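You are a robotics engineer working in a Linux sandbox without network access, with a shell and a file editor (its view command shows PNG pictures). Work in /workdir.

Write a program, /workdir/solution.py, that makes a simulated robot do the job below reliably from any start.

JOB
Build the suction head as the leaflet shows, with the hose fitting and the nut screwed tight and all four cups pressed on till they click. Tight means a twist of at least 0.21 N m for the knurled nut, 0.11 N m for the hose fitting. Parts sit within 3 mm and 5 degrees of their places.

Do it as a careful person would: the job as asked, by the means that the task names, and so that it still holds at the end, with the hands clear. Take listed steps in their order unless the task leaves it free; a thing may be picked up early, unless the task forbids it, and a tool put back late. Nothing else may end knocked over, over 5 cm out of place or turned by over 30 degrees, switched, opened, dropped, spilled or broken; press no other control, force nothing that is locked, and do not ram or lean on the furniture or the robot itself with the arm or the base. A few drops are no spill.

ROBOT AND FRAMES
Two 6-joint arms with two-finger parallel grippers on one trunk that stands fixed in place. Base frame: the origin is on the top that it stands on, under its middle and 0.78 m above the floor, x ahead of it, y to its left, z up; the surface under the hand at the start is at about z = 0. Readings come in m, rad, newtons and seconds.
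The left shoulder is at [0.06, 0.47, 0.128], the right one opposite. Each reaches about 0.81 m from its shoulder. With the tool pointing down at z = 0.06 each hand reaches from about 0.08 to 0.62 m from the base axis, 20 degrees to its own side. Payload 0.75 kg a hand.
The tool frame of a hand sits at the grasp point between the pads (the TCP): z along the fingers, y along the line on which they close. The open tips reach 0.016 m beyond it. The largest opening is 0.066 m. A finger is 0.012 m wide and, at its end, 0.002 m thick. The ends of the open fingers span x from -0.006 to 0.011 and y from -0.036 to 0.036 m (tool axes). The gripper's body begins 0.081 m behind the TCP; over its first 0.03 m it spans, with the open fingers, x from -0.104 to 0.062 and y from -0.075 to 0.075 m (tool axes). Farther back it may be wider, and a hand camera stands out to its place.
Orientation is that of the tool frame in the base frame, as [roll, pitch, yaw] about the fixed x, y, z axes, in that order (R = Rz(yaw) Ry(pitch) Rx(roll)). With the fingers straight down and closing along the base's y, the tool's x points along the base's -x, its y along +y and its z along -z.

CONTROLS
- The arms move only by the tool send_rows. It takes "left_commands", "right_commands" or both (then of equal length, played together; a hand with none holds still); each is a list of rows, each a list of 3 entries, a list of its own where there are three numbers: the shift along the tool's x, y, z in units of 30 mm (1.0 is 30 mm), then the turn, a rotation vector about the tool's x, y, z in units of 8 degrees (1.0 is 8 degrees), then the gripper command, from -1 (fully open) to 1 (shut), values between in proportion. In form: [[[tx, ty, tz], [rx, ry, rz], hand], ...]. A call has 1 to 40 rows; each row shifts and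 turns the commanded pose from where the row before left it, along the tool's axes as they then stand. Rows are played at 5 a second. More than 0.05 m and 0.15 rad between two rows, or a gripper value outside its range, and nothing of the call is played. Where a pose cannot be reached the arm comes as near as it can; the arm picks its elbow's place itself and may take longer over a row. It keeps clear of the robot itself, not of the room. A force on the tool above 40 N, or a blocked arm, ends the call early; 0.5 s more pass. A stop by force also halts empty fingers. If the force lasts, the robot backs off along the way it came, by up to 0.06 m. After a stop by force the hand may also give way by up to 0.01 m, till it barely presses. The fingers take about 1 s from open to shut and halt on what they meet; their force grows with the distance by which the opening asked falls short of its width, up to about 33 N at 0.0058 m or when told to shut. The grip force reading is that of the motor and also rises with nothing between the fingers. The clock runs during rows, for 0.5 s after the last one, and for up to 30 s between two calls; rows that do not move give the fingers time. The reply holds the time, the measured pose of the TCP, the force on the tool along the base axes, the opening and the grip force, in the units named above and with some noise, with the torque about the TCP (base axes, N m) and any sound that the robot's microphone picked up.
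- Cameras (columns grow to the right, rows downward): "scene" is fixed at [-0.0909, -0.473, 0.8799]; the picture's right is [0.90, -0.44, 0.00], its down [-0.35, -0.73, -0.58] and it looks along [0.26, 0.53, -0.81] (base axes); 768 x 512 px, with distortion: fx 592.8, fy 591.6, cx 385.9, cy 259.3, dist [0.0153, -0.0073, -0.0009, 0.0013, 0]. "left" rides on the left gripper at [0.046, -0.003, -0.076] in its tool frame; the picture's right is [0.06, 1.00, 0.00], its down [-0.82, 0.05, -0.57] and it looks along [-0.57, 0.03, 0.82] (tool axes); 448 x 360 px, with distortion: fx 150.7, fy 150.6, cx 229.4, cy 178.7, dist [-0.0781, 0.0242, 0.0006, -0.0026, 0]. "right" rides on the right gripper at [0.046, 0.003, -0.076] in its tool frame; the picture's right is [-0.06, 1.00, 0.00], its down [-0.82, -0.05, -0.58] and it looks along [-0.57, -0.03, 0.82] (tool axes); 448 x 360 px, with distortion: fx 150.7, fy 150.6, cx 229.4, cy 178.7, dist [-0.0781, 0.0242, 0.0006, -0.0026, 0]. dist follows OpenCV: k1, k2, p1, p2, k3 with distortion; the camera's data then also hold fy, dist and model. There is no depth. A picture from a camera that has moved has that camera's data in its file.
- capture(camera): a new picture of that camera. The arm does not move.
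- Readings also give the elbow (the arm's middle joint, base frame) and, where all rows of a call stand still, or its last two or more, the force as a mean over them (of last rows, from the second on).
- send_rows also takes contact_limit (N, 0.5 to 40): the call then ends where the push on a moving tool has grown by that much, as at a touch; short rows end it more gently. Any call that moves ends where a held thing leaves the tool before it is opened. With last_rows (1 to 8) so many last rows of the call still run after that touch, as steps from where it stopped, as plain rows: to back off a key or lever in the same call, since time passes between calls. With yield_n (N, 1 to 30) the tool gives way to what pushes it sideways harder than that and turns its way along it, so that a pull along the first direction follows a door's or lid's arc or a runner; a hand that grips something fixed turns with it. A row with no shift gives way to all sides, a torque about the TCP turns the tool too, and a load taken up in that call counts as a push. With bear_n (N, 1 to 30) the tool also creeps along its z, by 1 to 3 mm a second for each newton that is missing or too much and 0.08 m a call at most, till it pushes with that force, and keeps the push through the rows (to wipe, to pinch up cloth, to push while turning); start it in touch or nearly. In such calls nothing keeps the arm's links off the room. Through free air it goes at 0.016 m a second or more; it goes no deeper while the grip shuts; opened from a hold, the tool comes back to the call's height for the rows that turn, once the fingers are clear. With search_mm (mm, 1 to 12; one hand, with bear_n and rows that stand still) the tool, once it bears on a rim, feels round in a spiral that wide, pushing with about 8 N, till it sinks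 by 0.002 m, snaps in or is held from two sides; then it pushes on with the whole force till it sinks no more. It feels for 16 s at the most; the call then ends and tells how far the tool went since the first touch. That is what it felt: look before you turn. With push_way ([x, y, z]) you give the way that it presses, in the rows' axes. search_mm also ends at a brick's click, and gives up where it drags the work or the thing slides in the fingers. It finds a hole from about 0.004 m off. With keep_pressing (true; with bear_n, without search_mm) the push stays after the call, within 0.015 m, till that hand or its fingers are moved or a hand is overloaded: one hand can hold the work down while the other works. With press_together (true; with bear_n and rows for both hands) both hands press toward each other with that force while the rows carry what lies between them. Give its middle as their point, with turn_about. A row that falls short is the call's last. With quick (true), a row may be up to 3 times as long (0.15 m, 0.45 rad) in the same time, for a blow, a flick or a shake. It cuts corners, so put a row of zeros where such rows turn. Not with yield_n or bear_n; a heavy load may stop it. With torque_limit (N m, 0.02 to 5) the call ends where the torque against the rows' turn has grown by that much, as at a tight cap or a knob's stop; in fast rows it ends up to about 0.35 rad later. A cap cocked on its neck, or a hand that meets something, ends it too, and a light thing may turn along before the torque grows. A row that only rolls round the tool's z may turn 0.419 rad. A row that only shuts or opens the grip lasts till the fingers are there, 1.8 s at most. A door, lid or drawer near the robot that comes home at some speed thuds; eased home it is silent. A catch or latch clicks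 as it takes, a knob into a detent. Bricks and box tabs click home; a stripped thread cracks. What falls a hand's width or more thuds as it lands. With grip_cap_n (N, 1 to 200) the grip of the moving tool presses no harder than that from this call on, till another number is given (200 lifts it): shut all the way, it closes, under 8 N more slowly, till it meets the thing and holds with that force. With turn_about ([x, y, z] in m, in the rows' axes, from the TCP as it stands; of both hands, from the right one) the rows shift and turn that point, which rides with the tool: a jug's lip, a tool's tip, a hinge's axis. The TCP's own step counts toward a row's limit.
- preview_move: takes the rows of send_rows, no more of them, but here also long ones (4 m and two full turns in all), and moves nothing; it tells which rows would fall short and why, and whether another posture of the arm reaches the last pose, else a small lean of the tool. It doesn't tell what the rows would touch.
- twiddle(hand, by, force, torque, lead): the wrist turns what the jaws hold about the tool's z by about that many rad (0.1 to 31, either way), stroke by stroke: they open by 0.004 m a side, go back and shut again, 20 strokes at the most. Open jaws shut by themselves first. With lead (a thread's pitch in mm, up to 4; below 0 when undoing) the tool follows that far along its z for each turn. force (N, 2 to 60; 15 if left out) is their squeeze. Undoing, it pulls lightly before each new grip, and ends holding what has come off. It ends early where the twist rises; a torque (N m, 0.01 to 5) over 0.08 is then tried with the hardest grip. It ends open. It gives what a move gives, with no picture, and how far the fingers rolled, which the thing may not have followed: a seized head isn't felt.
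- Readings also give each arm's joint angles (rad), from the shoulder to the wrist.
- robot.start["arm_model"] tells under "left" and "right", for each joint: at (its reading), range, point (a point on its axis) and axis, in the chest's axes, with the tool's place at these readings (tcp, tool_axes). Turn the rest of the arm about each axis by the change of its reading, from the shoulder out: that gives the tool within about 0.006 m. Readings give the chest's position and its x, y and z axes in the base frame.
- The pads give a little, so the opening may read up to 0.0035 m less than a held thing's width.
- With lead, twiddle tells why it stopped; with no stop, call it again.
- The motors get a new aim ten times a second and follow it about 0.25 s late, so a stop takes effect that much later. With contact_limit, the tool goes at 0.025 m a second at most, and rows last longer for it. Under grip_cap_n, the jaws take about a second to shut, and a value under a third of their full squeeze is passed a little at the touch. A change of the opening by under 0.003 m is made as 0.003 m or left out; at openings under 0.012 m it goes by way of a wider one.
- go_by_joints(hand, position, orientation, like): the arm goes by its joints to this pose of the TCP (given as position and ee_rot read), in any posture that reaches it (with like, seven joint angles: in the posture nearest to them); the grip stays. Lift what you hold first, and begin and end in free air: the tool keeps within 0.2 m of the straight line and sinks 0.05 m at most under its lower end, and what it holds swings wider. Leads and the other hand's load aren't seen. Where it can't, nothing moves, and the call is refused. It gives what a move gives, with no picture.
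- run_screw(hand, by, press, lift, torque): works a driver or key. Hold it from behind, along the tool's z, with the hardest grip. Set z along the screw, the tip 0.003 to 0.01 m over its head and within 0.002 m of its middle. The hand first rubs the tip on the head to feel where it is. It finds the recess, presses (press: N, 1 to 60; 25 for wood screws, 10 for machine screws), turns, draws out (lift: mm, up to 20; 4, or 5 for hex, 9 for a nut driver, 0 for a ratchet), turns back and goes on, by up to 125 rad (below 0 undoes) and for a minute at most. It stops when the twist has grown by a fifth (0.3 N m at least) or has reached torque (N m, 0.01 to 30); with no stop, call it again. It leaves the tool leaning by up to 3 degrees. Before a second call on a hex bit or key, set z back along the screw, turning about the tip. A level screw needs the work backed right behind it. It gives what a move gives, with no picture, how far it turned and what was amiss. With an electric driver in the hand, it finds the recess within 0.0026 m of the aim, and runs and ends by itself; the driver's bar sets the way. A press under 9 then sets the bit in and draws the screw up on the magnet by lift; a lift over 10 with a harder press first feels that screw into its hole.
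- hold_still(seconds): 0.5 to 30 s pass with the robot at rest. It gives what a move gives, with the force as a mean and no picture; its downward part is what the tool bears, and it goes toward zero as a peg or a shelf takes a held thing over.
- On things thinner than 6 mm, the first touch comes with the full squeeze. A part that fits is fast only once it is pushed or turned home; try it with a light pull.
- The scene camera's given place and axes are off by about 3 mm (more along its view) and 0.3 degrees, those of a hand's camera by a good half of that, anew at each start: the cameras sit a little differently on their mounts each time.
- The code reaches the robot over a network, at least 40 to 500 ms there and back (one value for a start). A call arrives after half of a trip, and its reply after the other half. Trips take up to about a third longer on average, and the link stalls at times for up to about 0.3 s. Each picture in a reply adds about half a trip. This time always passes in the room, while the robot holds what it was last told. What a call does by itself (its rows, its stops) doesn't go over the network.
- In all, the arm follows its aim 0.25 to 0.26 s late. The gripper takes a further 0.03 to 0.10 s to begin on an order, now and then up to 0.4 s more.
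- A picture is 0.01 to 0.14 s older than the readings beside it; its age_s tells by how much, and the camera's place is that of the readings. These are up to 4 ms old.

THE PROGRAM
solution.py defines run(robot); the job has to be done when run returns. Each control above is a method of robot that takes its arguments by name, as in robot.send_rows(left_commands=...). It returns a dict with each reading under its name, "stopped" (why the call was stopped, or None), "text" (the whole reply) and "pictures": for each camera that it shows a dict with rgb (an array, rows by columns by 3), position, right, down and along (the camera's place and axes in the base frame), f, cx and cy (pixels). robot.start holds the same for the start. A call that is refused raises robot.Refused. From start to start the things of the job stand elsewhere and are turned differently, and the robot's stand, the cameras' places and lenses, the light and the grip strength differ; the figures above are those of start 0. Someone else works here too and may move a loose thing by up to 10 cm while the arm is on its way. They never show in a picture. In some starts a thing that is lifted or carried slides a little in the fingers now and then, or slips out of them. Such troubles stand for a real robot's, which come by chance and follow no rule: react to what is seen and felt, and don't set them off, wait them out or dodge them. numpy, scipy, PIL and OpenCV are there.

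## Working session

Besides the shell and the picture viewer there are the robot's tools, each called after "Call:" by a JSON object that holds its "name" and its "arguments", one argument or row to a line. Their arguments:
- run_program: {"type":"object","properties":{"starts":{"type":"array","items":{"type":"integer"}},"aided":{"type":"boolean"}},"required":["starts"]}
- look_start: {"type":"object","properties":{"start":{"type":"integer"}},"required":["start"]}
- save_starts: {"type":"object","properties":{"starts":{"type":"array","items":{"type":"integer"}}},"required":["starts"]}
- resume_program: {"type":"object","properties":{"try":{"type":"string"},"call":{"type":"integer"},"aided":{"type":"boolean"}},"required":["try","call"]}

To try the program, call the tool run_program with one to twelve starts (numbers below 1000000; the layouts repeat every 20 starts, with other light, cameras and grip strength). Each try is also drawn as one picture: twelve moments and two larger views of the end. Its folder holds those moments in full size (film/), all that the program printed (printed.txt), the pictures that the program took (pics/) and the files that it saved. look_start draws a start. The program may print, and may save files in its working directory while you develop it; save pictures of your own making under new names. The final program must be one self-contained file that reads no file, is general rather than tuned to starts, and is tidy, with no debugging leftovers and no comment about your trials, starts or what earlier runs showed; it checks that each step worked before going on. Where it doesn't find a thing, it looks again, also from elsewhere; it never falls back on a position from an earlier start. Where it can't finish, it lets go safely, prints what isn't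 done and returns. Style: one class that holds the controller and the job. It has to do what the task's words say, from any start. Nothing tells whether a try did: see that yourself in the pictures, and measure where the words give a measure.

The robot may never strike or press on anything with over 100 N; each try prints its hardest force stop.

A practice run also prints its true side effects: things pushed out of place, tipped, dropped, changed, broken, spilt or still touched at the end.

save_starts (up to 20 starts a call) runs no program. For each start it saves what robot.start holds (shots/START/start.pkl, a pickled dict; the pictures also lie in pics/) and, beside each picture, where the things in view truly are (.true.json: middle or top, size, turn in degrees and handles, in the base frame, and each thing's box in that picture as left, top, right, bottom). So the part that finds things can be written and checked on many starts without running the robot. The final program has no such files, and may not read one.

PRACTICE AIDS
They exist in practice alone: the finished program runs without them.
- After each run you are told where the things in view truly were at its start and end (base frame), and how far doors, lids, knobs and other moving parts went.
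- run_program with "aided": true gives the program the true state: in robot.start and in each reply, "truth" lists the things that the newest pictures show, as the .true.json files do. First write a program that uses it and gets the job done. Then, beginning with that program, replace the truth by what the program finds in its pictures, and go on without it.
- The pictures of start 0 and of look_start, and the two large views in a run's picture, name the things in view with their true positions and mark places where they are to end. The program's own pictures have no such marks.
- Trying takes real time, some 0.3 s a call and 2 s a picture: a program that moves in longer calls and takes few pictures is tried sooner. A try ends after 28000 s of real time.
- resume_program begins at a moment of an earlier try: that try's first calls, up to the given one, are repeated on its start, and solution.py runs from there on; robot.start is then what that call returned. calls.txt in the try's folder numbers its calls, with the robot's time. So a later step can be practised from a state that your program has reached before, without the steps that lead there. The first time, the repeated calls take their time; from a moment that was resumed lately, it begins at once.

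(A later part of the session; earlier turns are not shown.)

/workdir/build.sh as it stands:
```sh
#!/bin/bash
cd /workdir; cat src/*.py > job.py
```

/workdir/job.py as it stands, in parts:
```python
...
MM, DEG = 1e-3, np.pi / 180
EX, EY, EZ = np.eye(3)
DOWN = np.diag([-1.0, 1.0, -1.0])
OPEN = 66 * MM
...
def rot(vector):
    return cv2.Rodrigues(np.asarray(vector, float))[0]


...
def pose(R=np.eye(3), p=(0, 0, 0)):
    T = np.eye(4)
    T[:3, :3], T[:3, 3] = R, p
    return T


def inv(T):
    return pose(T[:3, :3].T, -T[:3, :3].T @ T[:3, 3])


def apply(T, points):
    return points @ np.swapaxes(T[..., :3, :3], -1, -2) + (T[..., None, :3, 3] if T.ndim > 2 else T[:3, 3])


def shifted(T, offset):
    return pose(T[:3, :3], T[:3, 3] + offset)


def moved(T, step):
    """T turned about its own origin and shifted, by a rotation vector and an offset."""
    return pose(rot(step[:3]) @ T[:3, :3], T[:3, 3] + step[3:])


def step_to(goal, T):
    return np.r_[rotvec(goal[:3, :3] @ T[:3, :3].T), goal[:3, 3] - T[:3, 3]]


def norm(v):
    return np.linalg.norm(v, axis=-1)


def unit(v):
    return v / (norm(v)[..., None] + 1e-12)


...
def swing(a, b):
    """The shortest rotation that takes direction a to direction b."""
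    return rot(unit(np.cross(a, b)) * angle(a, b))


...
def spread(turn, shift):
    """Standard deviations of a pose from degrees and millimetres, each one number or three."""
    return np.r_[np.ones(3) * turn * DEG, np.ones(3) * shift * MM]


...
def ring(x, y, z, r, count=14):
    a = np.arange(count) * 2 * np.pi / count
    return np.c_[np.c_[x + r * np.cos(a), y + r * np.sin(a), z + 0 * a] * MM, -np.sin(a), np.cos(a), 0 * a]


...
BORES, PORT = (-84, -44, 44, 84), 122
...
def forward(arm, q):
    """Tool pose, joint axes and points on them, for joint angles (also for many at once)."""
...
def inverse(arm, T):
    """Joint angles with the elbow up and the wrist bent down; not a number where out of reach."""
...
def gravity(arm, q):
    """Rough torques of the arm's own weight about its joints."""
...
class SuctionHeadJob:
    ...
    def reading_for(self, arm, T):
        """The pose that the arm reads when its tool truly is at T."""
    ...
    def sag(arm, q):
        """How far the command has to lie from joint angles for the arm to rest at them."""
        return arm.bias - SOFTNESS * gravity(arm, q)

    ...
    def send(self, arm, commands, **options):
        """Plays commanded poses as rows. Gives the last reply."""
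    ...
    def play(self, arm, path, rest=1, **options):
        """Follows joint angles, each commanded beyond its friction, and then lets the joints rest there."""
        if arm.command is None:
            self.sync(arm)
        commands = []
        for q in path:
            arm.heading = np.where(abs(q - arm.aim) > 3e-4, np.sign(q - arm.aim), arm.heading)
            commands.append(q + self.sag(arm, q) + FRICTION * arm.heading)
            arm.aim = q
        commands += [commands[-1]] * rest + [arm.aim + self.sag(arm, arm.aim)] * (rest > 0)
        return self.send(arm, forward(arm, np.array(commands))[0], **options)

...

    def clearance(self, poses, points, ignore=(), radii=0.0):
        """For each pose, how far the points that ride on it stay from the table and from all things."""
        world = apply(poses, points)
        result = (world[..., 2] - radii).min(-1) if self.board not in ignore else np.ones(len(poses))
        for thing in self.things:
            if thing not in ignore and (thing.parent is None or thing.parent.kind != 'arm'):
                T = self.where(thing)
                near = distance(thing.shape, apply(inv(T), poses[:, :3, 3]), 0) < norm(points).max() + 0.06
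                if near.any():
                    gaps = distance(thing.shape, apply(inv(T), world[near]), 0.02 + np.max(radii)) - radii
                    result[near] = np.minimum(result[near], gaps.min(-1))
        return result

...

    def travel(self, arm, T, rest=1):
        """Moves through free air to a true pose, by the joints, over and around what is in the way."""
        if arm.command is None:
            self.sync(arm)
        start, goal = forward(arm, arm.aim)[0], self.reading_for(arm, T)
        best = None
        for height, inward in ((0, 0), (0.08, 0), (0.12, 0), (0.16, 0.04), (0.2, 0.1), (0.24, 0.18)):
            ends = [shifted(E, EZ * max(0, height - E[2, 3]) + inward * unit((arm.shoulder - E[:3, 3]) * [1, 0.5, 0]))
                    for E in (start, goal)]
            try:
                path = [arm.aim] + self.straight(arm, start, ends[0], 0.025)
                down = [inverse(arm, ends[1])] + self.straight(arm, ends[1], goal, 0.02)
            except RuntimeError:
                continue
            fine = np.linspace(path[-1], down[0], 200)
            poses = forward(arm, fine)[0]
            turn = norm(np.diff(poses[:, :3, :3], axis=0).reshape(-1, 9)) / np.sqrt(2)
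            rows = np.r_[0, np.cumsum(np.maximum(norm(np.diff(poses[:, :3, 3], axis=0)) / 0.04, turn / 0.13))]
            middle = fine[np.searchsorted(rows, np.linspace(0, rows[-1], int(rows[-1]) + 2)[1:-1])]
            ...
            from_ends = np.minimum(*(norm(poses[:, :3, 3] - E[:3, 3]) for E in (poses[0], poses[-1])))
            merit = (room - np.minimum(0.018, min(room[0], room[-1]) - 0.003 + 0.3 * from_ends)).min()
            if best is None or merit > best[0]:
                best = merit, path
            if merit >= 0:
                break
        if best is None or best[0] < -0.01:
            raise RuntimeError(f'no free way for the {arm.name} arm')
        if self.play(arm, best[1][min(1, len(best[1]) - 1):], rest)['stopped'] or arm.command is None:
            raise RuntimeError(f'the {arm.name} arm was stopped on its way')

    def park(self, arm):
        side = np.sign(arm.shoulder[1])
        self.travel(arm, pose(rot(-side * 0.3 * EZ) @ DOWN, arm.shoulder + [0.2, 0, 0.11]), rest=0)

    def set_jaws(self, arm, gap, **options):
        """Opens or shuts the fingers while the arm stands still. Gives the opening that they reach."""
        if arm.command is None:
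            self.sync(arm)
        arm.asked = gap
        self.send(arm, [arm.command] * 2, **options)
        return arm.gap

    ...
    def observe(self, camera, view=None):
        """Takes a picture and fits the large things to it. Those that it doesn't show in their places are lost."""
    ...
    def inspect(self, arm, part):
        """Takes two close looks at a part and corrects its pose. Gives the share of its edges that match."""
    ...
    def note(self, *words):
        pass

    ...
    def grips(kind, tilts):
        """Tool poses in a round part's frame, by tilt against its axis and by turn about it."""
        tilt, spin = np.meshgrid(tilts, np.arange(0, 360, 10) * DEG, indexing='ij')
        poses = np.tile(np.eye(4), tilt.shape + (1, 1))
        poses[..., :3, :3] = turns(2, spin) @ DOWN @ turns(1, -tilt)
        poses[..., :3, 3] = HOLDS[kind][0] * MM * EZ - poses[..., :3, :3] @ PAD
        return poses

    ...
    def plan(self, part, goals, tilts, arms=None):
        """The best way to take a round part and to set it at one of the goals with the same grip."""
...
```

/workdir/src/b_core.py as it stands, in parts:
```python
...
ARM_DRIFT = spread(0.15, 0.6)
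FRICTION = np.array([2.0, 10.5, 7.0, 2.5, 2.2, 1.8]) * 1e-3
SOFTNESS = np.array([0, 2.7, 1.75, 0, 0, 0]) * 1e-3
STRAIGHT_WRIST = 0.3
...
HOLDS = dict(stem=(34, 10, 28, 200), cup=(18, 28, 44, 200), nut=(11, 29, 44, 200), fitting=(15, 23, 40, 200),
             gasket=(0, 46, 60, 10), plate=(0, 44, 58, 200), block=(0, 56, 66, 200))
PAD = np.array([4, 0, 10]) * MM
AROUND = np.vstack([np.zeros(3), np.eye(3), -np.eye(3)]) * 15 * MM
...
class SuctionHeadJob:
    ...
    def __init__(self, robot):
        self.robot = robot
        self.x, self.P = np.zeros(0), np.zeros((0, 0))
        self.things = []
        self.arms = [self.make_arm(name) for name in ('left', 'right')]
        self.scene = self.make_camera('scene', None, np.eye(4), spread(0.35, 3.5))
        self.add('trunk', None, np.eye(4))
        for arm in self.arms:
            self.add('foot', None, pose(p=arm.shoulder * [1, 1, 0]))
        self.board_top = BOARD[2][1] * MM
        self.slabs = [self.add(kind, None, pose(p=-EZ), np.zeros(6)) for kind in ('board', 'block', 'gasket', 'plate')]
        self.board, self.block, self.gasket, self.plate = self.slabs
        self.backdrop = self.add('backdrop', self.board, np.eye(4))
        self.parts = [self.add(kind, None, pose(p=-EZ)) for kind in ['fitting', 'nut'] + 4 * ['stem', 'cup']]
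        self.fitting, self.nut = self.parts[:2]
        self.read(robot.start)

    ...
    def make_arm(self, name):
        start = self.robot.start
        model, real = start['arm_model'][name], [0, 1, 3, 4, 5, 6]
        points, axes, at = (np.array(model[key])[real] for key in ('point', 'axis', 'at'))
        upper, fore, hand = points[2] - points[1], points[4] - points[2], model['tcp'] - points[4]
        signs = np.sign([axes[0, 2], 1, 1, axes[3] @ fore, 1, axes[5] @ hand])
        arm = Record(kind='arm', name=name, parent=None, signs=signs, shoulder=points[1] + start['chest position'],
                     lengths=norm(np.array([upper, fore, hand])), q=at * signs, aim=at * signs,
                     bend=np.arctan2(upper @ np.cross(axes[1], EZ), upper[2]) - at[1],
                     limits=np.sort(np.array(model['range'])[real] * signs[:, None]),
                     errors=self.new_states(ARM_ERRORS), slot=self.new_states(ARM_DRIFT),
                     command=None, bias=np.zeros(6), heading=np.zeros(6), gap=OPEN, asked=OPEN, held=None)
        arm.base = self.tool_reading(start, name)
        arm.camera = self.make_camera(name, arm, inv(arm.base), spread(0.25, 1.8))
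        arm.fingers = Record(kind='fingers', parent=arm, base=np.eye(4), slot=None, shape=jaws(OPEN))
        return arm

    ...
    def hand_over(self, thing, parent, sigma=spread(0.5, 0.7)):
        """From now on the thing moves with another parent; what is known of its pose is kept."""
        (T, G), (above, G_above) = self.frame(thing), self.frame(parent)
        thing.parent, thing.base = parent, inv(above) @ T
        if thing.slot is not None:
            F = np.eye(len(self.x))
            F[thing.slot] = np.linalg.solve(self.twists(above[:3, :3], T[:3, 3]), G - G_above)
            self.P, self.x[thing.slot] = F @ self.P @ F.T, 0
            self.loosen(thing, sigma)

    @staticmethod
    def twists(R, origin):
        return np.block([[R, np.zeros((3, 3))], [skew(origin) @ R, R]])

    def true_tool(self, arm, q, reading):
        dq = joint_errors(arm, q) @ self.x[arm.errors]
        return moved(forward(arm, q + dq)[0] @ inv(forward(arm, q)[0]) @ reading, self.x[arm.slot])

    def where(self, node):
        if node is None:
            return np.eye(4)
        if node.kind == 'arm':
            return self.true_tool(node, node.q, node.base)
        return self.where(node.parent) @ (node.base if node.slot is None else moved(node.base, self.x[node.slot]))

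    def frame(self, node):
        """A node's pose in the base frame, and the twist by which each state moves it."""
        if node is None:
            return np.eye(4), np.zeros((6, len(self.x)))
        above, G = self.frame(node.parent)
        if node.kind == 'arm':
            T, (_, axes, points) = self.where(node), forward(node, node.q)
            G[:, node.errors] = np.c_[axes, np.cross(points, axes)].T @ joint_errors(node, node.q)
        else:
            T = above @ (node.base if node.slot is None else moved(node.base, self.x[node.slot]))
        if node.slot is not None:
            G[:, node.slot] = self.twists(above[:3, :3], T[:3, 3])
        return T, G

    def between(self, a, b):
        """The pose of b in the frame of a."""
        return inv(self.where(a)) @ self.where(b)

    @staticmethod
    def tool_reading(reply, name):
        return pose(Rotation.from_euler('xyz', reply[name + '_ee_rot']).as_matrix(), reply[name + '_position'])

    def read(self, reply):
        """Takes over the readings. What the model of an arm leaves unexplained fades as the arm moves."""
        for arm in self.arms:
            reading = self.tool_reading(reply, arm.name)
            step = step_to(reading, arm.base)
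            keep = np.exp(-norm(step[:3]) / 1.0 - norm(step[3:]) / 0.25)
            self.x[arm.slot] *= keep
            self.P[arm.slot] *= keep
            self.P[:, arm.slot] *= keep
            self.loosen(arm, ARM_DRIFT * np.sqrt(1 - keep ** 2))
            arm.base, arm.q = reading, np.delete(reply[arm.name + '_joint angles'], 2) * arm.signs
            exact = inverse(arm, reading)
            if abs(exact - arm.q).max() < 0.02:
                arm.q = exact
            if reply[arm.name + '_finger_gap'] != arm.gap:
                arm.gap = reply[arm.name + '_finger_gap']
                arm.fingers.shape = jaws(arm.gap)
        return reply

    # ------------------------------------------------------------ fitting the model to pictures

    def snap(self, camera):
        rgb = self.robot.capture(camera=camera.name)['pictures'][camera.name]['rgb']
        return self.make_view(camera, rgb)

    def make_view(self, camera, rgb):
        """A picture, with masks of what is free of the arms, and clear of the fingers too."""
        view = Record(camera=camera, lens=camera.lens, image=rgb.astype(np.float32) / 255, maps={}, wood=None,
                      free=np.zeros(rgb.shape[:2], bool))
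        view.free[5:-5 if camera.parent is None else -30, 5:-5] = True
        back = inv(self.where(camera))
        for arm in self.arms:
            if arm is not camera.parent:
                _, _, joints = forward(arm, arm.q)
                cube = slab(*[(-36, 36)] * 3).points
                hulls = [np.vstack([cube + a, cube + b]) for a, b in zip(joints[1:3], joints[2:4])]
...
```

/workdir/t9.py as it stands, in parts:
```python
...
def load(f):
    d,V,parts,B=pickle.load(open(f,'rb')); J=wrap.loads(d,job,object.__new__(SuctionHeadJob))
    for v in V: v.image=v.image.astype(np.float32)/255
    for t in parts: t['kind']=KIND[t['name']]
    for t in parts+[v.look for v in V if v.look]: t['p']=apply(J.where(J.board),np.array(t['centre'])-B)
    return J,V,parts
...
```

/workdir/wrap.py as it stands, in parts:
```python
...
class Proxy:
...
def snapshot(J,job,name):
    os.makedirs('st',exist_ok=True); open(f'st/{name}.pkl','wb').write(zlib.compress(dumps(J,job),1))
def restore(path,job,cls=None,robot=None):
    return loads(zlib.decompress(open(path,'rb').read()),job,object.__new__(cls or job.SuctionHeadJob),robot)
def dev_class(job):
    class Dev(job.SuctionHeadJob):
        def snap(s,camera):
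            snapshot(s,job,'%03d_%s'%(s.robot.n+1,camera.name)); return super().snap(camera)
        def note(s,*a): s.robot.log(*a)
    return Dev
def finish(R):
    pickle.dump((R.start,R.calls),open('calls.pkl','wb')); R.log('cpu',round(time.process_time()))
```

```bash
cd /workdir; cat > s10.py <<'EOF'
import pickle,numpy as np,glob,sys
np.set_printoptions(precision=1,suppress=True,linewidth=170)
L=sum([pickle.load(open(f,'rb')) for f in sorted(glob.glob('runs/016*/L.pkl'))],[])
S=[l for l in L if l[1]>0]
e=np.array([l[2]-l[3] for l in S])*1e3; g=np.array([l[5] for l in S]); q=np.array([l[2] for l in S]); c=np.array([l[6] for l in S])*1e3
for k in np.argsort(q[:,1])[::5]: 
    r=np.array([np.cos(q[k,0]),np.sin(q[k,0])]); print(S[k][0],S[k][1],q[k].round(2).tolist(),g[k,1:3],e[k],'rad %.1f z %.1f'%(c[k,3:5]@r,c[k,5]))
EOF
python3 s10.py
```

```text
3 1 [0.9, -0.36, 2.23, -0.0, 1.27, -0.23] [2.6 3.5] [  2.9 -14.1   2.7  -0.6   7.2   2.3] rad -2.4 z 2.6
3 2 [0.9, -0.34, 2.26, -0.0, 1.23, -0.23] [2.6 3.4] [  1.2 -18.4   8.5   0.6   0.8   2.2] rad -2.7 z 2.0
1 1 [0.81, -0.32, 2.2, -0.0, 1.26, 0.57] [2.7 3.5] [-2.6 -5.7  1.8  1.5 -0.5  0.1] rad -0.5 z 0.9
1 2 [0.81, -0.31, 2.23, -0.0, 1.22, 0.57] [2.8 3.4] [ 0.6 -6.7  2.   0.3 -1.4 -3.4] rad -0.3 z 1.1
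1 1 [0.66, -0.22, 2.11, -0.0, 1.25, -0.72] [3.3 3.5] [-2.8 -6.2  4.7  2.2 -3.2 -4. ] rad -0.8 z 0.4
0 1 [0.7, -0.17, 2.06, -0.0, 1.25, 0.56] [3.7 3.4] [ -0.4 -11.3   4.3   2.2  -0.2  -1.3] rad -1.3 z 2.1
1 2 [0.64, -0.16, 2.08, 0.0, 1.22, -0.73] [3.8 3.4] [ -3.7 -19.   13.2   1.4  -2.5   2. ] rad -3.5 z 1.9
1 2 [0.93, -0.14, 2.06, 0.0, 1.22, -0.25] [3.9 3.4] [ -0.8 -19.5  13.7   2.9   1.3  -2.5] rad -4.4 z 2.0
3 1 [0.95, -0.06, 1.94, -0.0, 1.26, 0.61] [4.3 3.5] [-0.2 -7.1  4.7  3.1  0.4 -1.6] rad -1.5 z 1.0
3 2 [0.96, -0.05, 1.96, 0.0, 1.23, 0.61] [4.3 3.4] [ 0.  -8.3  4.7  1.9 -0.1 -2. ] rad -1.4 z 1.4
1 2 [1.15, -0.03, 1.94, -0.0, 1.23, 0.84] [4.5 3.4] [ -0.1 -13.6  12.3   1.6  -4.9   2.9] rad -2.7 z 1.1
3 2 [0.83, -0.01, 1.91, -0.0, 1.24, -0.32] [4.7 3.4] [ -0.8 -13.8   8.6   2.3   3.8  -2.4] rad -3.3 z 2.3
1 1 [1.18, 0.12, 1.71, -0.0, 1.31, -0.12] [5.5 3.5] [ 1.  -5.1  5.1  1.6  0.2  5.7] rad -1.5 z 0.5
0 1 [1.01, 0.15, 1.68, -0.0, 1.31, 0.22] [5.6 3.5] [ 0.6 -2.7 -1.9  0.  -2.6  4.2] rad 1.0 z 1.6
1 2 [0.94, 0.17, 1.69, 0.0, 1.29, 0.45] [5.7 3.5] [  1.1 -11.3   8.7   2.   -1.6  -1.5] rad -2.1 z 2.0
1 1 [1.17, 0.18, 1.64, -0.0, 1.33, 0.43] [5.8 3.5] [-0.4 -8.1  9.8 -0.6  0.7  2.7] rad -2.9 z 0.4
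3 1 [1.26, 0.2, 1.61, 0.0, 1.33, 0.02] [5.9 3.6] [-0.1 -2.9  3.4 -0.6 -2.5  1.3] rad -0.5 z 0.2
0 1 [1.24, 0.21, 1.6, -0.0, 1.34, -0.14] [6.  3.6] [  1.1 -11.7  12.7   0.7  -2.    1.8] rad -3.2 z 1.1
1 1 [1.06, 0.22, 1.57, -0.0, 1.34, -0.4] [6.  3.6] [ 1.4 -2.8  1.9  0.4 -1.1  3.4] rad -0.3 z 0.6
1 2 [1.07, 0.23, 1.59, -0.0, 1.31, -0.4] [6.1 3.5] [-0.9 -3.7  5.3  1.5 -1.   0.8] rad -1.3 z -0.0
3 1 [1.07, 0.29, 1.48, -0.0, 1.37, 0.63] [6.4 3.6] [  0.5 -10.1  12.9   1.1   1.3   0.5] rad -3.7 z 0.6
1 1 [1.15, 0.32, 1.44, -0.0, 1.39, 0.55] [6.6 3.6] [ 1.  -9.5 13.7 -1.   1.1  3.4] rad -3.8 z 0.2
3 2 [1.07, 0.38, 1.37, 0.0, 1.39, 1.22] [6.9 3.5] [ 1.8 -1.2  4.3  0.7  1.  -1.1] rad -1.3 z -0.7
0 2 [1.2, 0.45, 1.26, -0.0, 1.43, 0.53] [7.3 3.6] [ -1.9 -11.8  17.1  -0.5  -5.    1.7] rad -3.1 z 0.6
3 1 [1.11, 0.5, 1.15, 0.0, 1.49, 1.39] [7.4 3.6] [-0.5  0.7  1.8  1.1 -2.8 -1.9] rad 0.2 z -0.9
0 1 [1.07, 0.51, 1.13, 0.0, 1.5, 1.11] [7.6 3.6] [  0.  -11.8  19.7   2.5  -8.4  -1.5] rad -2.8 z 0.0
0 2 [1.23, 0.51, 1.16, -0.0, 1.47, 0.42] [7.6 3.6] [-1.1 -1.4  8.6  1.8 -4.8  4.6] rad -1.0 z -1.9
1 2 [1.1, 0.54, 1.11, -0.0, 1.49, 0.53] [7.7 3.6] [-3.3 -3.5  7.9  1.4 -5.2 -2.4] rad -0.7 z -0.6
3 1 [1.09, 0.58, 1.0, -0.0, 1.55, -0.16] [8.  3.7] [ -3.2 -17.   27.6   1.6 -10.4   1.9] rad -3.7 z 0.5
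```

```bash
cd /workdir; cat > solution.py <<'EOF'
import sys; sys.path.insert(0,'/workdir')
import job,wrap,pickle
from job import *
def run(robot):
    R=wrap.Proxy(robot); J=wrap.dev_class(job)(R); rng=np.random.default_rng(0); L=[]
    try:
        J.park(J.arms[0]); a=J.arms[1]
        for k in range(24):
            mode=k%3
            T=pose(rot(EZ*rng.uniform(-.3,1.5))@DOWN,[rng.uniform(.18,.3),rng.uniform(-.2,0),.11])
            try:
                J.travel(a,shifted(T,EZ*.04)); off=step_to(a.command,shifted(T,EZ*.04)); last=.04; row=[]
                for dz in (.026,.018,.012,.008,.004,0,-.004):
                    G=shifted(T,EZ*dz); C=moved(G,off); s=step_to(C,a.command); n=(2,2,5)[mode]
                    J.send(a,[moved(a.command,s*(i+1)/n) for i in range(n)]+[C])
                    e=step_to(G,a.base); off+=e*np.array([.5]*3+[(.6,1.,.6)[mode]]*3)
                    r=unit((T[:3,3]-a.shoulder)*[1,1,0]); row.append([e[3:]@r,e[3:]@np.cross(EZ,r),e[5],norm(e[:3]),*(inverse(a,a.command)-a.q)[:3]])
                L.append((mode,np.array(row)*1e3))
            except RuntimeError as e: R.log(e)
        pickle.dump(L,open('L.pkl','wb'))
    finally: wrap.finish(R)
EOF
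```

```text
(no output)
```

Call:
{"name": "run_program", "arguments": {
  "starts": [3]
}}

```text
start 3: the program ran to its end; ended at 311 s after 195 calls; force stops 0; side effects: none; picture: runs/017_start3/film.png
truly, at the start (base frame, m): manifold block middle [0.232, -0.013, 0.037], turned -90.0 degrees; fibre gasket middle [0.367, 0.157, 0.016], turned -90.0 degrees; clamp plate middle [0.367, -0.093, 0.018], turned -90.0 degrees; cup stem middle [0.305, 0.164, 0.034], turned -84.0 degrees; cup stem middle [0.153, 0.15, 0.028], turned 13.0 degrees; cup stem middle [0.299, 0.354, 0.034], turned 119.0 degrees; cup stem middle [0.249, 0.349, 0.034], turned -97.0 degrees; bellows cup middle [0.185, -0.294, 0.019], turned 39.0 degrees; bellows cup middle [0.383, -0.295, 0.019], turned 39.0 degrees; bellows cup middle [0.286, -0.181, 0.019], turned -112.0 degrees; bellows cup middle [0.3, -0.105, 0.019], turned -33.0 degrees; knurled nut middle [0.169, 0.096, 0.016], turned 79.0 degrees; hose fitting middle [0.358, -0.227, 0.017], turned 145.0 degrees; suction kit board middle [0.292, 0.032, 0.012], turned -90.0 degrees; suction head leaflet middle [0.525, 0.225, 0.133], turned -90.0 degrees; letter m middle [0.511, -0.038, 0.03], turned -98.0 degrees
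truly, at the end (base frame, m): manifold block middle [0.232, -0.013, 0.037], turned -90.0 degrees; fibre gasket middle [0.367, 0.157, 0.016], turned -90.0 degrees; clamp plate middle [0.367, -0.093, 0.018], turned -90.0 degrees; cup stem middle [0.305, 0.164, 0.034], turned -84.0 degrees; cup stem middle [0.153, 0.15, 0.028], turned 13.0 degrees; cup stem middle [0.299, 0.354, 0.034], turned 119.0 degrees; cup stem middle [0.249, 0.349, 0.034], turned -97.0 degrees; bellows cup middle [0.185, -0.294, 0.019], turned 39.0 degrees; bellows cup middle [0.383, -0.295, 0.019], turned 39.0 degrees; bellows cup middle [0.286, -0.181, 0.019], turned -112.0 degrees; bellows cup middle [0.3, -0.105, 0.019], turned -33.0 degrees; knurled nut middle [0.169, 0.096, 0.016], turned 79.0 degrees; hose fitting middle [0.358, -0.227, 0.017], turned 145.0 degrees; suction kit board middle [0.292, 0.032, 0.012], turned -90.0 degrees; letter m middle [0.511, -0.038, 0.03], turned -98.0 degrees; suction head leaflet middle [0.525, 0.225, 0.133], turned -90.0 degrees
```

```bash
cd /workdir; cat > s9.py <<'EOF'
import pickle,numpy as np,glob,sys
np.set_printoptions(precision=1,suppress=True,linewidth=170)
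for f in sorted(glob.glob(f'runs/{sys.argv[1]}*/L.pkl')):
    L=pickle.load(open(f,'rb'))
    for m in sorted({l[0] for l in L}):
        A=np.array([l[1] for l in L if l[0]==m]); print(m); print(np.sqrt((A**2).mean(0)).T[:4])
    for l in L[:3]: print(l[1].T[[0,1,2,4,5,6]])
EOF
python3 s9.py 017
```

```text
0
[[ 1.   0.5  0.3  0.6  0.4  0.8  0.4]
 [ 0.9  0.7  0.5  0.3  0.3  0.3  0.3]
 [ 4.3  2.6  1.6  1.   1.1  1.4  0.5]
 [12.8 10.9  8.2  3.3  4.   4.8  4.7]]
1
[[ 0.8  0.5  0.4  0.6  0.5  0.9  0.5]
 [ 1.   0.7  0.6  0.5  0.7  0.4  0.4]
 [ 4.5  1.7  0.5  1.3  0.7  1.1  1.1]
 [12.9 12.9  6.4  4.9  4.8  5.4  3.7]]
2
[[ 0.7  0.5  0.5  0.2  0.3  0.3  0.2]
 [ 0.8  0.7  0.4  0.3  0.3  0.3  0.2]
 [ 3.8  3.1  2.   1.2  0.4  0.9  0.4]
 [10.8 10.6  7.2  4.4  4.1  3.1  3.7]]
[[-0.8 -0.5 -0.4 -0.3  0.3  0.8 -0.4]
 [ 0.2  0.3  0.1 -0.   0.1  0.  -0.3]
 [-4.2 -2.3 -1.  -0.3  0.1  2.5 -0.8]
 [ 2.3  3.4  4.4  4.3  4.8  1.  -0.5]
 [-1.7 -1.  -0.5 -2.7 -0.3 -6.3 -4.6]
 [-1.9 -0.5 -0.9  1.3 -2.2 -4.2  0.4]]
[[ -0.8   0.4   0.7   1.    0.4  -1.9   0.1]
 [  0.2   0.1   0.    0.1   0.2  -0.   -0.2]
 [ -5.4  -1.7  -0.2   2.1  -1.5  -2.3   2.8]
 [  0.1   0.4   0.1   0.    0.5  -0.   -0. ]
 [-13.3  -8.1  -4.4  -8.6  -5.4  -8.3 -10.7]
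 [ -0.4  -3.4  -9.   -9.   -9.3   3.3  -2. ]]
[[ -0.8   0.3  -0.5  -0.1  -0.   -0.1  -0.1]
 [  0.4   0.6  -0.2  -0.2  -0.1  -0.1  -0.2]
 [ -3.   -3.8  -2.5  -0.8  -0.1   0.1  -0.1]
 [  1.6   2.    0.8   0.4   0.6   0.4  -0. ]
 [-12.8  -7.4  -6.   -5.9  -6.2  -6.1  -5.5]
 [ -2.4  -1.4  -0.2  -1.   -1.4  -1.9  -2.4]]
```

```bash
cd /workdir
python3 - <<'EOF'
p='/workdir/src/d_move.py'; s=open(p).read()
old=s[s.index("    @staticmethod\n    def sag("):s.index("    def clearance(")]
s=s.replace(old,'''    @staticmethod
    def command_for(arm, q):
        """The pose to command for the soft arm to come to rest at joint angles."""
        return forward(arm, q - SOFTNESS * gravity(arm, q))[0]

    def sync(self, arm):
        """Sets the commanded pose to where the arm is, after a call that left it unknown."""
        T = self.command_for(arm, arm.q)
        self.read(self.robot.go_by_joints(
            hand=arm.name, position=T[:3, 3].tolist(), orientation=Rotation.from_matrix(T[:3, :3]).as_euler('xyz').tolist(),
            like=np.insert(arm.q * arm.signs, 2, 0).tolist()))
        arm.command, arm.synced = T, True

    def rebase(self, arm):
        arm.command, arm.synced, arm.offset = arm.base, False, np.zeros(6)

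    def send(self, arm, commands, **options):
        """Plays commanded poses as rows. Gives the last reply."""
        rows = []
        for goal in commands:
            step = step_to(goal, arm.command)
            parts = 1 + int(max(norm(step[:3]) / 0.145, norm(step[3:]) / 0.048))
            for _ in range(parts):
                R = arm.command[:3, :3]
                rows.append([(step[3:] @ R / parts / 0.03).tolist(), (step[:3] @ R / parts / (8 * DEG)).tolist(),
                             float(np.clip(1 - 2 * arm.asked / OPEN, -1, 1))])
                arm.command = moved(arm.command, step / parts)
        for first in range(0, len(rows), 40):
            reply = self.read(self.robot.send_rows(**{arm.name + '_commands': rows[first:first + 40]}, **options))
            reply['cut'] = bool(reply['stopped']) or any('out of reach' in key for key in reply)
            if reply['cut'] or 'bear_n' in options:
                self.rebase(arm)
                break
        return reply

    def nudge(self, arm, step, rows=5, **options):
        """Turns and shifts the commanded pose evenly, along the base's axes."""
        start = arm.command
        return self.send(arm, [moved(start, step * min(k / rows, 1)) for k in range(1, rows + 2)], **options)

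    def glide(self, arm, T, rows=5, **options):
        """Moves the tool straight to a true pose."""
        q = inverse(arm, self.reading_for(arm, T))
        return self.nudge(arm, step_to(moved(self.command_for(arm, q), arm.offset), arm.command), rows, **options)

    def approach(self, arm, goal, heights):
        """Comes down to heights (mm) over the pose that goal() gives; each stage makes up for the last one's error."""
        for height in heights:
            T = shifted(goal(), self.up * height * MM)
            if self.glide(arm, T)['cut']:
                raise RuntimeError(f'the {arm.name} hand met something')
            error = step_to(T, self.where(arm))
            arm.offset = np.clip(arm.offset + 0.6 * error, -spread(2, 12), spread(2, 12))
        return error

    def straight(self, arm, start, goal, pace):
        """Joint angles along the straight line between two read poses, pace metres apart."""
        step = step_to(goal, start)
        count = 1 + int(max(norm(step[3:]) / pace, norm(step[:3]) / 0.1))
        path = inverse(arm, np.array([moved(start, step * k / count) for k in range(1, count + 1)]))
        if np.isnan(path).any():
            raise RuntimeError(f'a path is out of reach of the {arm.name} arm')
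        return list(path)

''')
s=s.replace('''    def travel(self, arm, T, rest=1):''','''    def travel(self, arm, T):''').replace('''        if arm.command is None:
            self.sync(arm)
        start, goal = forward(arm, arm.aim)[0], self.reading_for(arm, T)''','''        if not arm.synced:
            self.sync(arm)
        start, goal = arm.base, self.reading_for(arm, T)''').replace("path = [arm.aim] + self","path = [arm.q] + self")
s=s.replace('''        if self.play(arm, best[1][min(1, len(best[1]) - 1):], rest)['stopped'] or arm.command is None:
            raise RuntimeError(f'the {arm.name} arm was stopped on its way')
''','''        arm.offset = DESCENT
        if self.send(arm, [self.command_for(arm, q) for q in [*best[1][1:], best[1][-1]]])['cut']:
            raise RuntimeError(f'the {arm.name} arm was stopped on its way')
''').replace(", rest=0)",")")
s=s.replace('''        if arm.command is None:
            self.sync(arm)
        arm.asked = gap''','''        arm.asked = gap''')
open(p,'w').write(s)
p='/workdir/src/b_core.py'; s=open(p).read()
s=s.replace("FRICTION = np.array([2.0, 10.5, 7.0, 2.5, 2.2, 1.8]) * 1e-3\n","DESCENT = np.r_[0, 0, 0, -4 * MM * EZ]\n")
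s=s.replace(", aim=at * signs,",",").replace("command=None, bias=np.zeros(6), heading=np.zeros(6), gap","synced=False, offset=np.zeros(6), gap")
s=s.replace("        arm.base = self.tool_reading(start, name)\n","        arm.base = arm.command = self.tool_reading(start, name)\n")
s=s.replace("        self.board_top = ","        self.up = EZ\n        self.board_top = ")
s=s.replace("PAD = np.array([4, 0, 10]) * MM","PAD = np.array([3, 0, 10]) * MM")
open(p,'w').write(s)
p='/workdir/src/f_plan.py'; s=open(p).read()
s=s.replace("poses[..., :3, :3] @ PAD","poses[..., :3, :3] @ (PAD if len(tilts) > 1 else PAD * EZ)")
s+='''
    def free_spots(self, part):
        """Upright poses on the board with room round them, the nearest to the block first."""
        xs, ys = np.meshgrid(np.arange(-0.105, 0.11, 0.03), np.arange(-0.3, 0.31, 0.03))
        poses = np.array([self.where(self.board) @ pose(p=[x, y, self.board_top]) for x, y in zip(xs.ravel(), ys.ravel())])
        room = self.clearance(poses, np.vstack([ring(0, 0, z, 35, 10)[:, :3] for z in (7, 18)] + [[0, 0, 7 * MM]]), [part])
        poses = poses[room > 5 * MM]
        chosen = []
        for T in poses[np.argsort(norm(poses[:, :3, 3] - self.where(part)[:3, 3]))]:
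            if all(norm(T[:3, 3] - other[:3, 3]) > 0.05 for other in chosen):
                chosen.append(T)
        return chosen

    # ------------------------------------------------------------ taking and leaving

    def take(self, arm, thing, grip):
        _, width, opening, squeeze = HOLDS[thing.kind]
        arm.asked = opening * MM
        self.travel(arm, shifted(self.where(thing) @ grip, EZ * 0.04))
        self.observe(arm.camera)
        error = self.approach(arm, lambda: self.where(thing) @ grip, (22, 10, 3, 0))
        self.observe(arm.camera)
        self.set_jaws(arm, 0, grip_cap_n=squeeze)
        self.note('take', thing.kind, 'error', error * 1000, 'gap', arm.gap)
        if abs(arm.gap / MM + 1 - width) > 5:
            raise RuntimeError(f'the {thing.kind} is not in the fingers')
        self.hand_over(thing, arm)
        arm.held = thing
        T = thing.base
        centre = apply(T, HOLDS[thing.kind][0] * MM * EZ)
        turn = swing(T[:3, 2], T[:3, 2] * [1, 0, 1]) if thing.slot is None else swing(T[:3, 1], T[:3, 1] * EY)
        thing.base = pose(turn, centre * [1, 0, 1]) @ shifted(T, -centre)
        self.rise(arm, 0.04)

    def rise(self, arm, height):
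        self.nudge(arm, np.r_[0, 0, 0, self.up * (height + 8 * MM)], 4)

    def release(self, arm, parent):
        thing = arm.held
        self.hand_over(thing, parent)
        arm.held = None
        self.set_jaws(arm, min(arm.gap + 12 * MM, OPEN))
        self.rise(arm, 0.04)
'''
open(p,'w').write(s)
EOF
./build.sh
cat > solution.py <<'EOF'
import sys; sys.path.insert(0,'/workdir')
import job,wrap,pickle
from job import *
def run(robot):
    R=wrap.Proxy(robot); J=wrap.restore('/workdir/runs/015_start3/st/surveyed.pkl',job,wrap.dev_class(job),R); J.up=EZ; J.read(robot.start)
    for a in J.arms: J.rebase(a)
    def show(tag,a,T=None):
        r=R.last; R.log(tag,'err',None if T is None else step_to(T,J.where(a))*1000,'F',r[a.name+'_force'],'gap',a.gap,r[a.name+'_finger_force'])
    try:
        p=J.fitting; a=J.arms[1]; J.inspect(a,p)
        pl=J.plan(p,J.free_spots(p)[:8],np.arange(-60,61,5)*DEG,[a]); R.log('plan',pl.merit,pl.tilt/DEG,pl.goal[:3,3]*1000,(J.where(p)@pl.grip)[:3,2])
        J.take(a,p,pl.grip); J.observe(a.camera)
        tool=lambda:pl.goal@inv(p.base)
        J.travel(a,shifted(tool(),EZ*.035)); J.observe(a.camera); R.log(J.approach(a,tool,(20,10,4,0))*1000); J.glide(a,shifted(tool(),-EZ*.001)); show('down',a,tool()); J.observe(a.camera); J.snap(J.scene)
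        J.release(a,J.board); J.inspect(a,p)
        port=lambda:J.where(J.block)@pose(p=np.array([PORT,0,0])*MM)
        pl=J.plan(p,[port()],np.zeros(1),[a]); R.log('plan',pl.merit,pl.tilt/DEG)
        J.take(a,p,pl.grip); G=inv(J.where(J.block))@pl.goal; tool=lambda:J.where(J.block)@G@inv(p.base)
        J.travel(a,shifted(tool(),EZ*.035)); J.observe(a.camera); R.log(J.approach(a,tool,(20,12,7))*1000); J.observe(a.camera); R.log(J.approach(a,tool,(4,2))*1000)
        for h in (-1,-4,-7,-10): J.glide(a,shifted(tool(),EZ*h*MM)); show(h,a,tool())
        J.observe(a.camera); wrap.snapshot(J,job,'inport'); R.log('INPORT')
        for k in range(4):
            r=J.read(R.twiddle(hand=a.name,by=6.28,force=30,torque=.15,lead=1.5)); show('tw',a,tool()); R.log(r['text'][:600]); J.observe(a.camera)
    finally: wrap.finish(R)
EOF
```

```text
(no output)
```

Call:
{"name": "resume_program", "arguments": {
  "try": "runs/015_start3",
  "call": 27
}}

```text
start 3: the program ran to its end; ended at 303 s after 60 calls; force stops 0; side effects: head fitting is still touched; picture: runs/018_start3/film.png
truly, at the start (base frame, m): manifold block middle [0.232, -0.013, 0.037], turned -90.0 degrees; fibre gasket middle [0.367, 0.157, 0.016], turned -90.0 degrees; clamp plate middle [0.367, -0.093, 0.018], turned -90.0 degrees; cup stem middle [0.305, 0.164, 0.034], turned -84.0 degrees; cup stem middle [0.153, 0.15, 0.028], turned 13.0 degrees; cup stem middle [0.299, 0.354, 0.034], turned 119.0 degrees; cup stem middle [0.249, 0.349, 0.034], turned -97.0 degrees; bellows cup middle [0.185, -0.294, 0.019], turned 39.0 degrees; bellows cup middle [0.383, -0.295, 0.019], turned 39.0 degrees; bellows cup middle [0.286, -0.181, 0.019], turned -112.0 degrees; bellows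 cup middle [0.3, -0.105, 0.019], turned -33.0 degrees; knurled nut middle [0.169, 0.096, 0.016], turned 79.0 degrees; hose fitting middle [0.358, -0.227, 0.017], turned 145.0 degrees; suction kit board middle [0.292, 0.032, 0.012], turned -90.0 degrees; suction head leaflet middle [0.525, 0.225, 0.133], turned -90.0 degrees; letter m middle [0.511, -0.038, 0.03], turned -98.0 degrees
truly, at the end (base frame, m): manifold block middle [0.232, -0.014, 0.037], turned -90.0 degrees; fibre gasket middle [0.367, 0.157, 0.016], turned -90.0 degrees; clamp plate middle [0.367, -0.093, 0.018], turned -90.0 degrees; cup stem middle [0.305, 0.164, 0.034], turned -84.0 degrees; cup stem middle [0.153, 0.15, 0.028], turned 13.0 degrees; cup stem middle [0.299, 0.354, 0.034], turned 119.0 degrees; cup stem middle [0.249, 0.349, 0.034], turned -97.0 degrees; bellows cup middle [0.185, -0.294, 0.019], turned 39.0 degrees; bellows cup middle [0.383, -0.295, 0.019], turned 39.0 degrees; bellows cup middle [0.286, -0.181, 0.019], turned -112.0 degrees; bellows cup middle [0.3, -0.105, 0.019], turned -33.0 degrees; knurled nut middle [0.169, 0.096, 0.016], turned 79.0 degrees; hose fitting middle [0.231, -0.121, 0.049], turned -54.0 degrees; suction kit board middle [0.292, 0.032, 0.012], turned -90.0 degrees; letter m middle [0.511, -0.038, 0.03], turned -98.0 degrees; letter r middle [0.591, -0.254, 0.072], turned -101.0 degrees
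```

```bash
cd /workdir; cat runs/018*/log.txt | cut -c1-420; head -30 runs/015_start3/calls.txt | tail -5
```

```text
[5 47s] inspect fitting 0.33 [ 18.7 -69.5  19.4  -0.3   0.7   1.4] 89
[5 47s] plan 1.8989771400641913 59.99999999999999 [ 184.1 -237.2    5.9] [ 0.4 -0.3 -0.9]
[13 62s] take fitting error [-2.   5.6 -1.5 -0.1  0.2 -0.3] gap 0.0234
[21 80s] [ 5.4 -1.7 -0.2  0.1  0.7 -0.2]
[22 82s] down err [ 8.   1.6 -3.9  0.   0.7 -0.2] F [-2.1, -3.0, 11.2] gap 0.0234 33.0
[30 91s] inspect fitting 0.44 [-0.   0.   8.1 -1.2  0.  -0. ] 0
[30 91s] plan 3.190950445926192 0.0
[38 107s] take fitting error [ 5.8  3.8 -0.1  0.4  0.1  0.2] gap 0.0234
[44 117s] [-2.5  4.8  1.3 -0.2 -0.3 -0.6]
[47 121s] [ 1.9 -5.4  3.5  1.6  0.1 -0.1]
[48 123s] -1 err [-0.4  2.3 -1.4  0.1  0.3 -1.4] F [0.5, -1.2, 11.4] gap 0.0234 32.9
[49 125s] -4 err [-0.4  2.3 -1.4  0.1  0.3 -1.3] F [0.7, -1.7, 18.3] gap 0.0234 33.4
[50 126s] -7 err [-3.8  4.4 -1.4  0.   0.2 -1.1] F [-2.1, -6.2, 22.7] gap 0.0234 33.1
[51 128s] -10 err [-10.8   6.3  -3.4  -0.3  -0.7  -0.2] F [-2.4, -4.3, 24.4] gap 0.0234 33.2
[52 128s] INPORT
[53 162s]    twiddle stopped: the arm has no room for the strokes {'fingers rolled': 3.194, 'strokes': 5}
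[53 162s] tw err [  18.2    1.1 2526.6   -0.     0.2    1.8] F [2.4, 5.7, 3.5] gap 0.0209 33.5
[53 162s] clock: 161.6
left_position: [0.2638, 0.4654, 0.2412]
left_ee_rot: [-3.131, 0.041, 2.852]
left_force: [1.1, -0.3, 0.1]
left_ft_torque: [-0.01, 0.03, -0.01]
left_finger_gap: 0.0659
left_finger_force: 0.0
left_joint angles: [0.003, -0.536, 0.0, 2.026, 0.021, 1.618, -0.286]
left_elbow: [-0.0423, 0.47, 0.416]
right_position: [0.2307, -0.1148, 0.0585]
right_ee_rot: [3.138, -0.016, 1.637]
right_force: [2.4, 5.7, 3.5]
right_ft_torque: [-0.16, 0.17, 0.04]
right_finger_gap: 0.0209
right_finger_force: 33.5
right_joint angles: [1.121, 0.241, 0.0, 1.841, 0.007, 1.044, 2.62]
right_elbow: [0.1161, -0.3529, 0
[55 198s]    twiddle stopped: the arm has no room for the strokes {'fingers rolled': 1.361, 'strokes': 4}
[55 198s] tw err [  23.8  -11.4 2506.9    0.1   -0.     2.3] F [-1.1, -0.6, 0.0] gap 0.0205 32.8
[55 198s] clock: 198.2
left_position: [0.2638, 0.4654, 0.2412]
left_ee_rot: [-3.131, 0.041, 2.852]
left_force: [0.3, -0.4, -0.1]
left_ft_torque: [-0.03, -0.02, 0.01]
left_finger_gap: 0.0659
left_finger_force: 0.0
left_joint angles: [0.003, -0.536, 0.0, 2.026, 0.021, 1.618, -0.286]
left_elbow: [-0.0423, 0.47, 0.416]
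right_position: [0.2302, -0.1144, 0.058]
right_ee_rot: [-3.14, -0.024, 1.655]
right_force: [-1.1, -0.6, 0.0]
right_ft_torque: [0.05, -0.17, 0.05]
right_finger_gap: 0.0205
right_finger_force: 32.8
right_joint angles: [1.117, 0.239, 0.0, 1.847, 0.016, 1.035, 2.594]
right_elbow: [0.1172, -0.3538
[57 258s]    twiddle stopped: None {'fingers rolled': 3.159, 'strokes': 5}
[57 258s] tw err [  21.3  -16.5 2470.6    0.2    0.8    4. ] F [0.3, 2.7, 0.6] gap 0.0526 0.1
[57 258s] clock: 257.6
left_position: [0.2638, 0.4654, 0.2412]
left_ee_rot: [-3.131, 0.041, 2.852]
left_force: [-0.2, 0.9, 1.0]
left_mean force: [0.04, 0.21, -0.1]
left_ft_torque: [0.01, -0.02, -0.04]
left_finger_gap: 0.0659
left_finger_force: 0.1
left_joint angles: [0.003, -0.536, 0.0, 2.026, 0.021, 1.618, -0.286]
left_elbow: [-0.0423, 0.47, 0.416]
right_position: [0.2298, -0.1153, 0.0564]
right_ee_rot: [3.141, -0.028, 1.691]
right_force: [0.3, 2.7, 0.6]
right_mean force: [1.2, 2.24, 1.16]
right_ft_torque: [-0.23, 0.02, -0.03]
right_finger_gap: 0.0526
right_finger_force: 0.1
right_joint angles: [1.117,
[59 303s]    twiddle stopped: the arm has no room for the strokes {'fingers rolled': 2.374, 'strokes': 5}
[59 303s] tw err [  22.3  -19.  2446.5    0.4    0.2    3.9] F [1.3, 3.1, 0.5] gap 0.0209 32.6
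[59 303s] clock: 302.7
left_position: [0.2638, 0.4654, 0.2412]
left_ee_rot: [-3.131, 0.041, 2.852]
left_force: [-0.6, 0.3, 0.2]
left_ft_torque: [-0.02, 0.0, -0.01]
left_finger_gap: 0.0659
left_finger_force: 0.1
left_joint angles: [0.003, -0.536, 0.0, 2.026, 0.021, 1.618, -0.286]
left_elbow: [-0.0423, 0.47, 0.416]
right_position: [0.2295, -0.1148, 0.0564]
right_ee_rot: [3.141, -0.03, 1.714]
right_force: [1.3, 3.1, 0.5]
right_ft_torque: [0.12, -0.09, 0.0]
right_finger_gap: 0.0209
right_finger_force: 32.6
right_joint angles: [1.117, 0.237, 0.0, 1.855, 0.021, 1.025, 2.532]
right_elbow: [0.1158, -0.3549, 0.4
[60 303s] cpu 5
26 38.0 s capture
27 41.1 s send_rows
28 61.6 s send_rows
29 61.8 s capture
30 63.6 s send_rows
```

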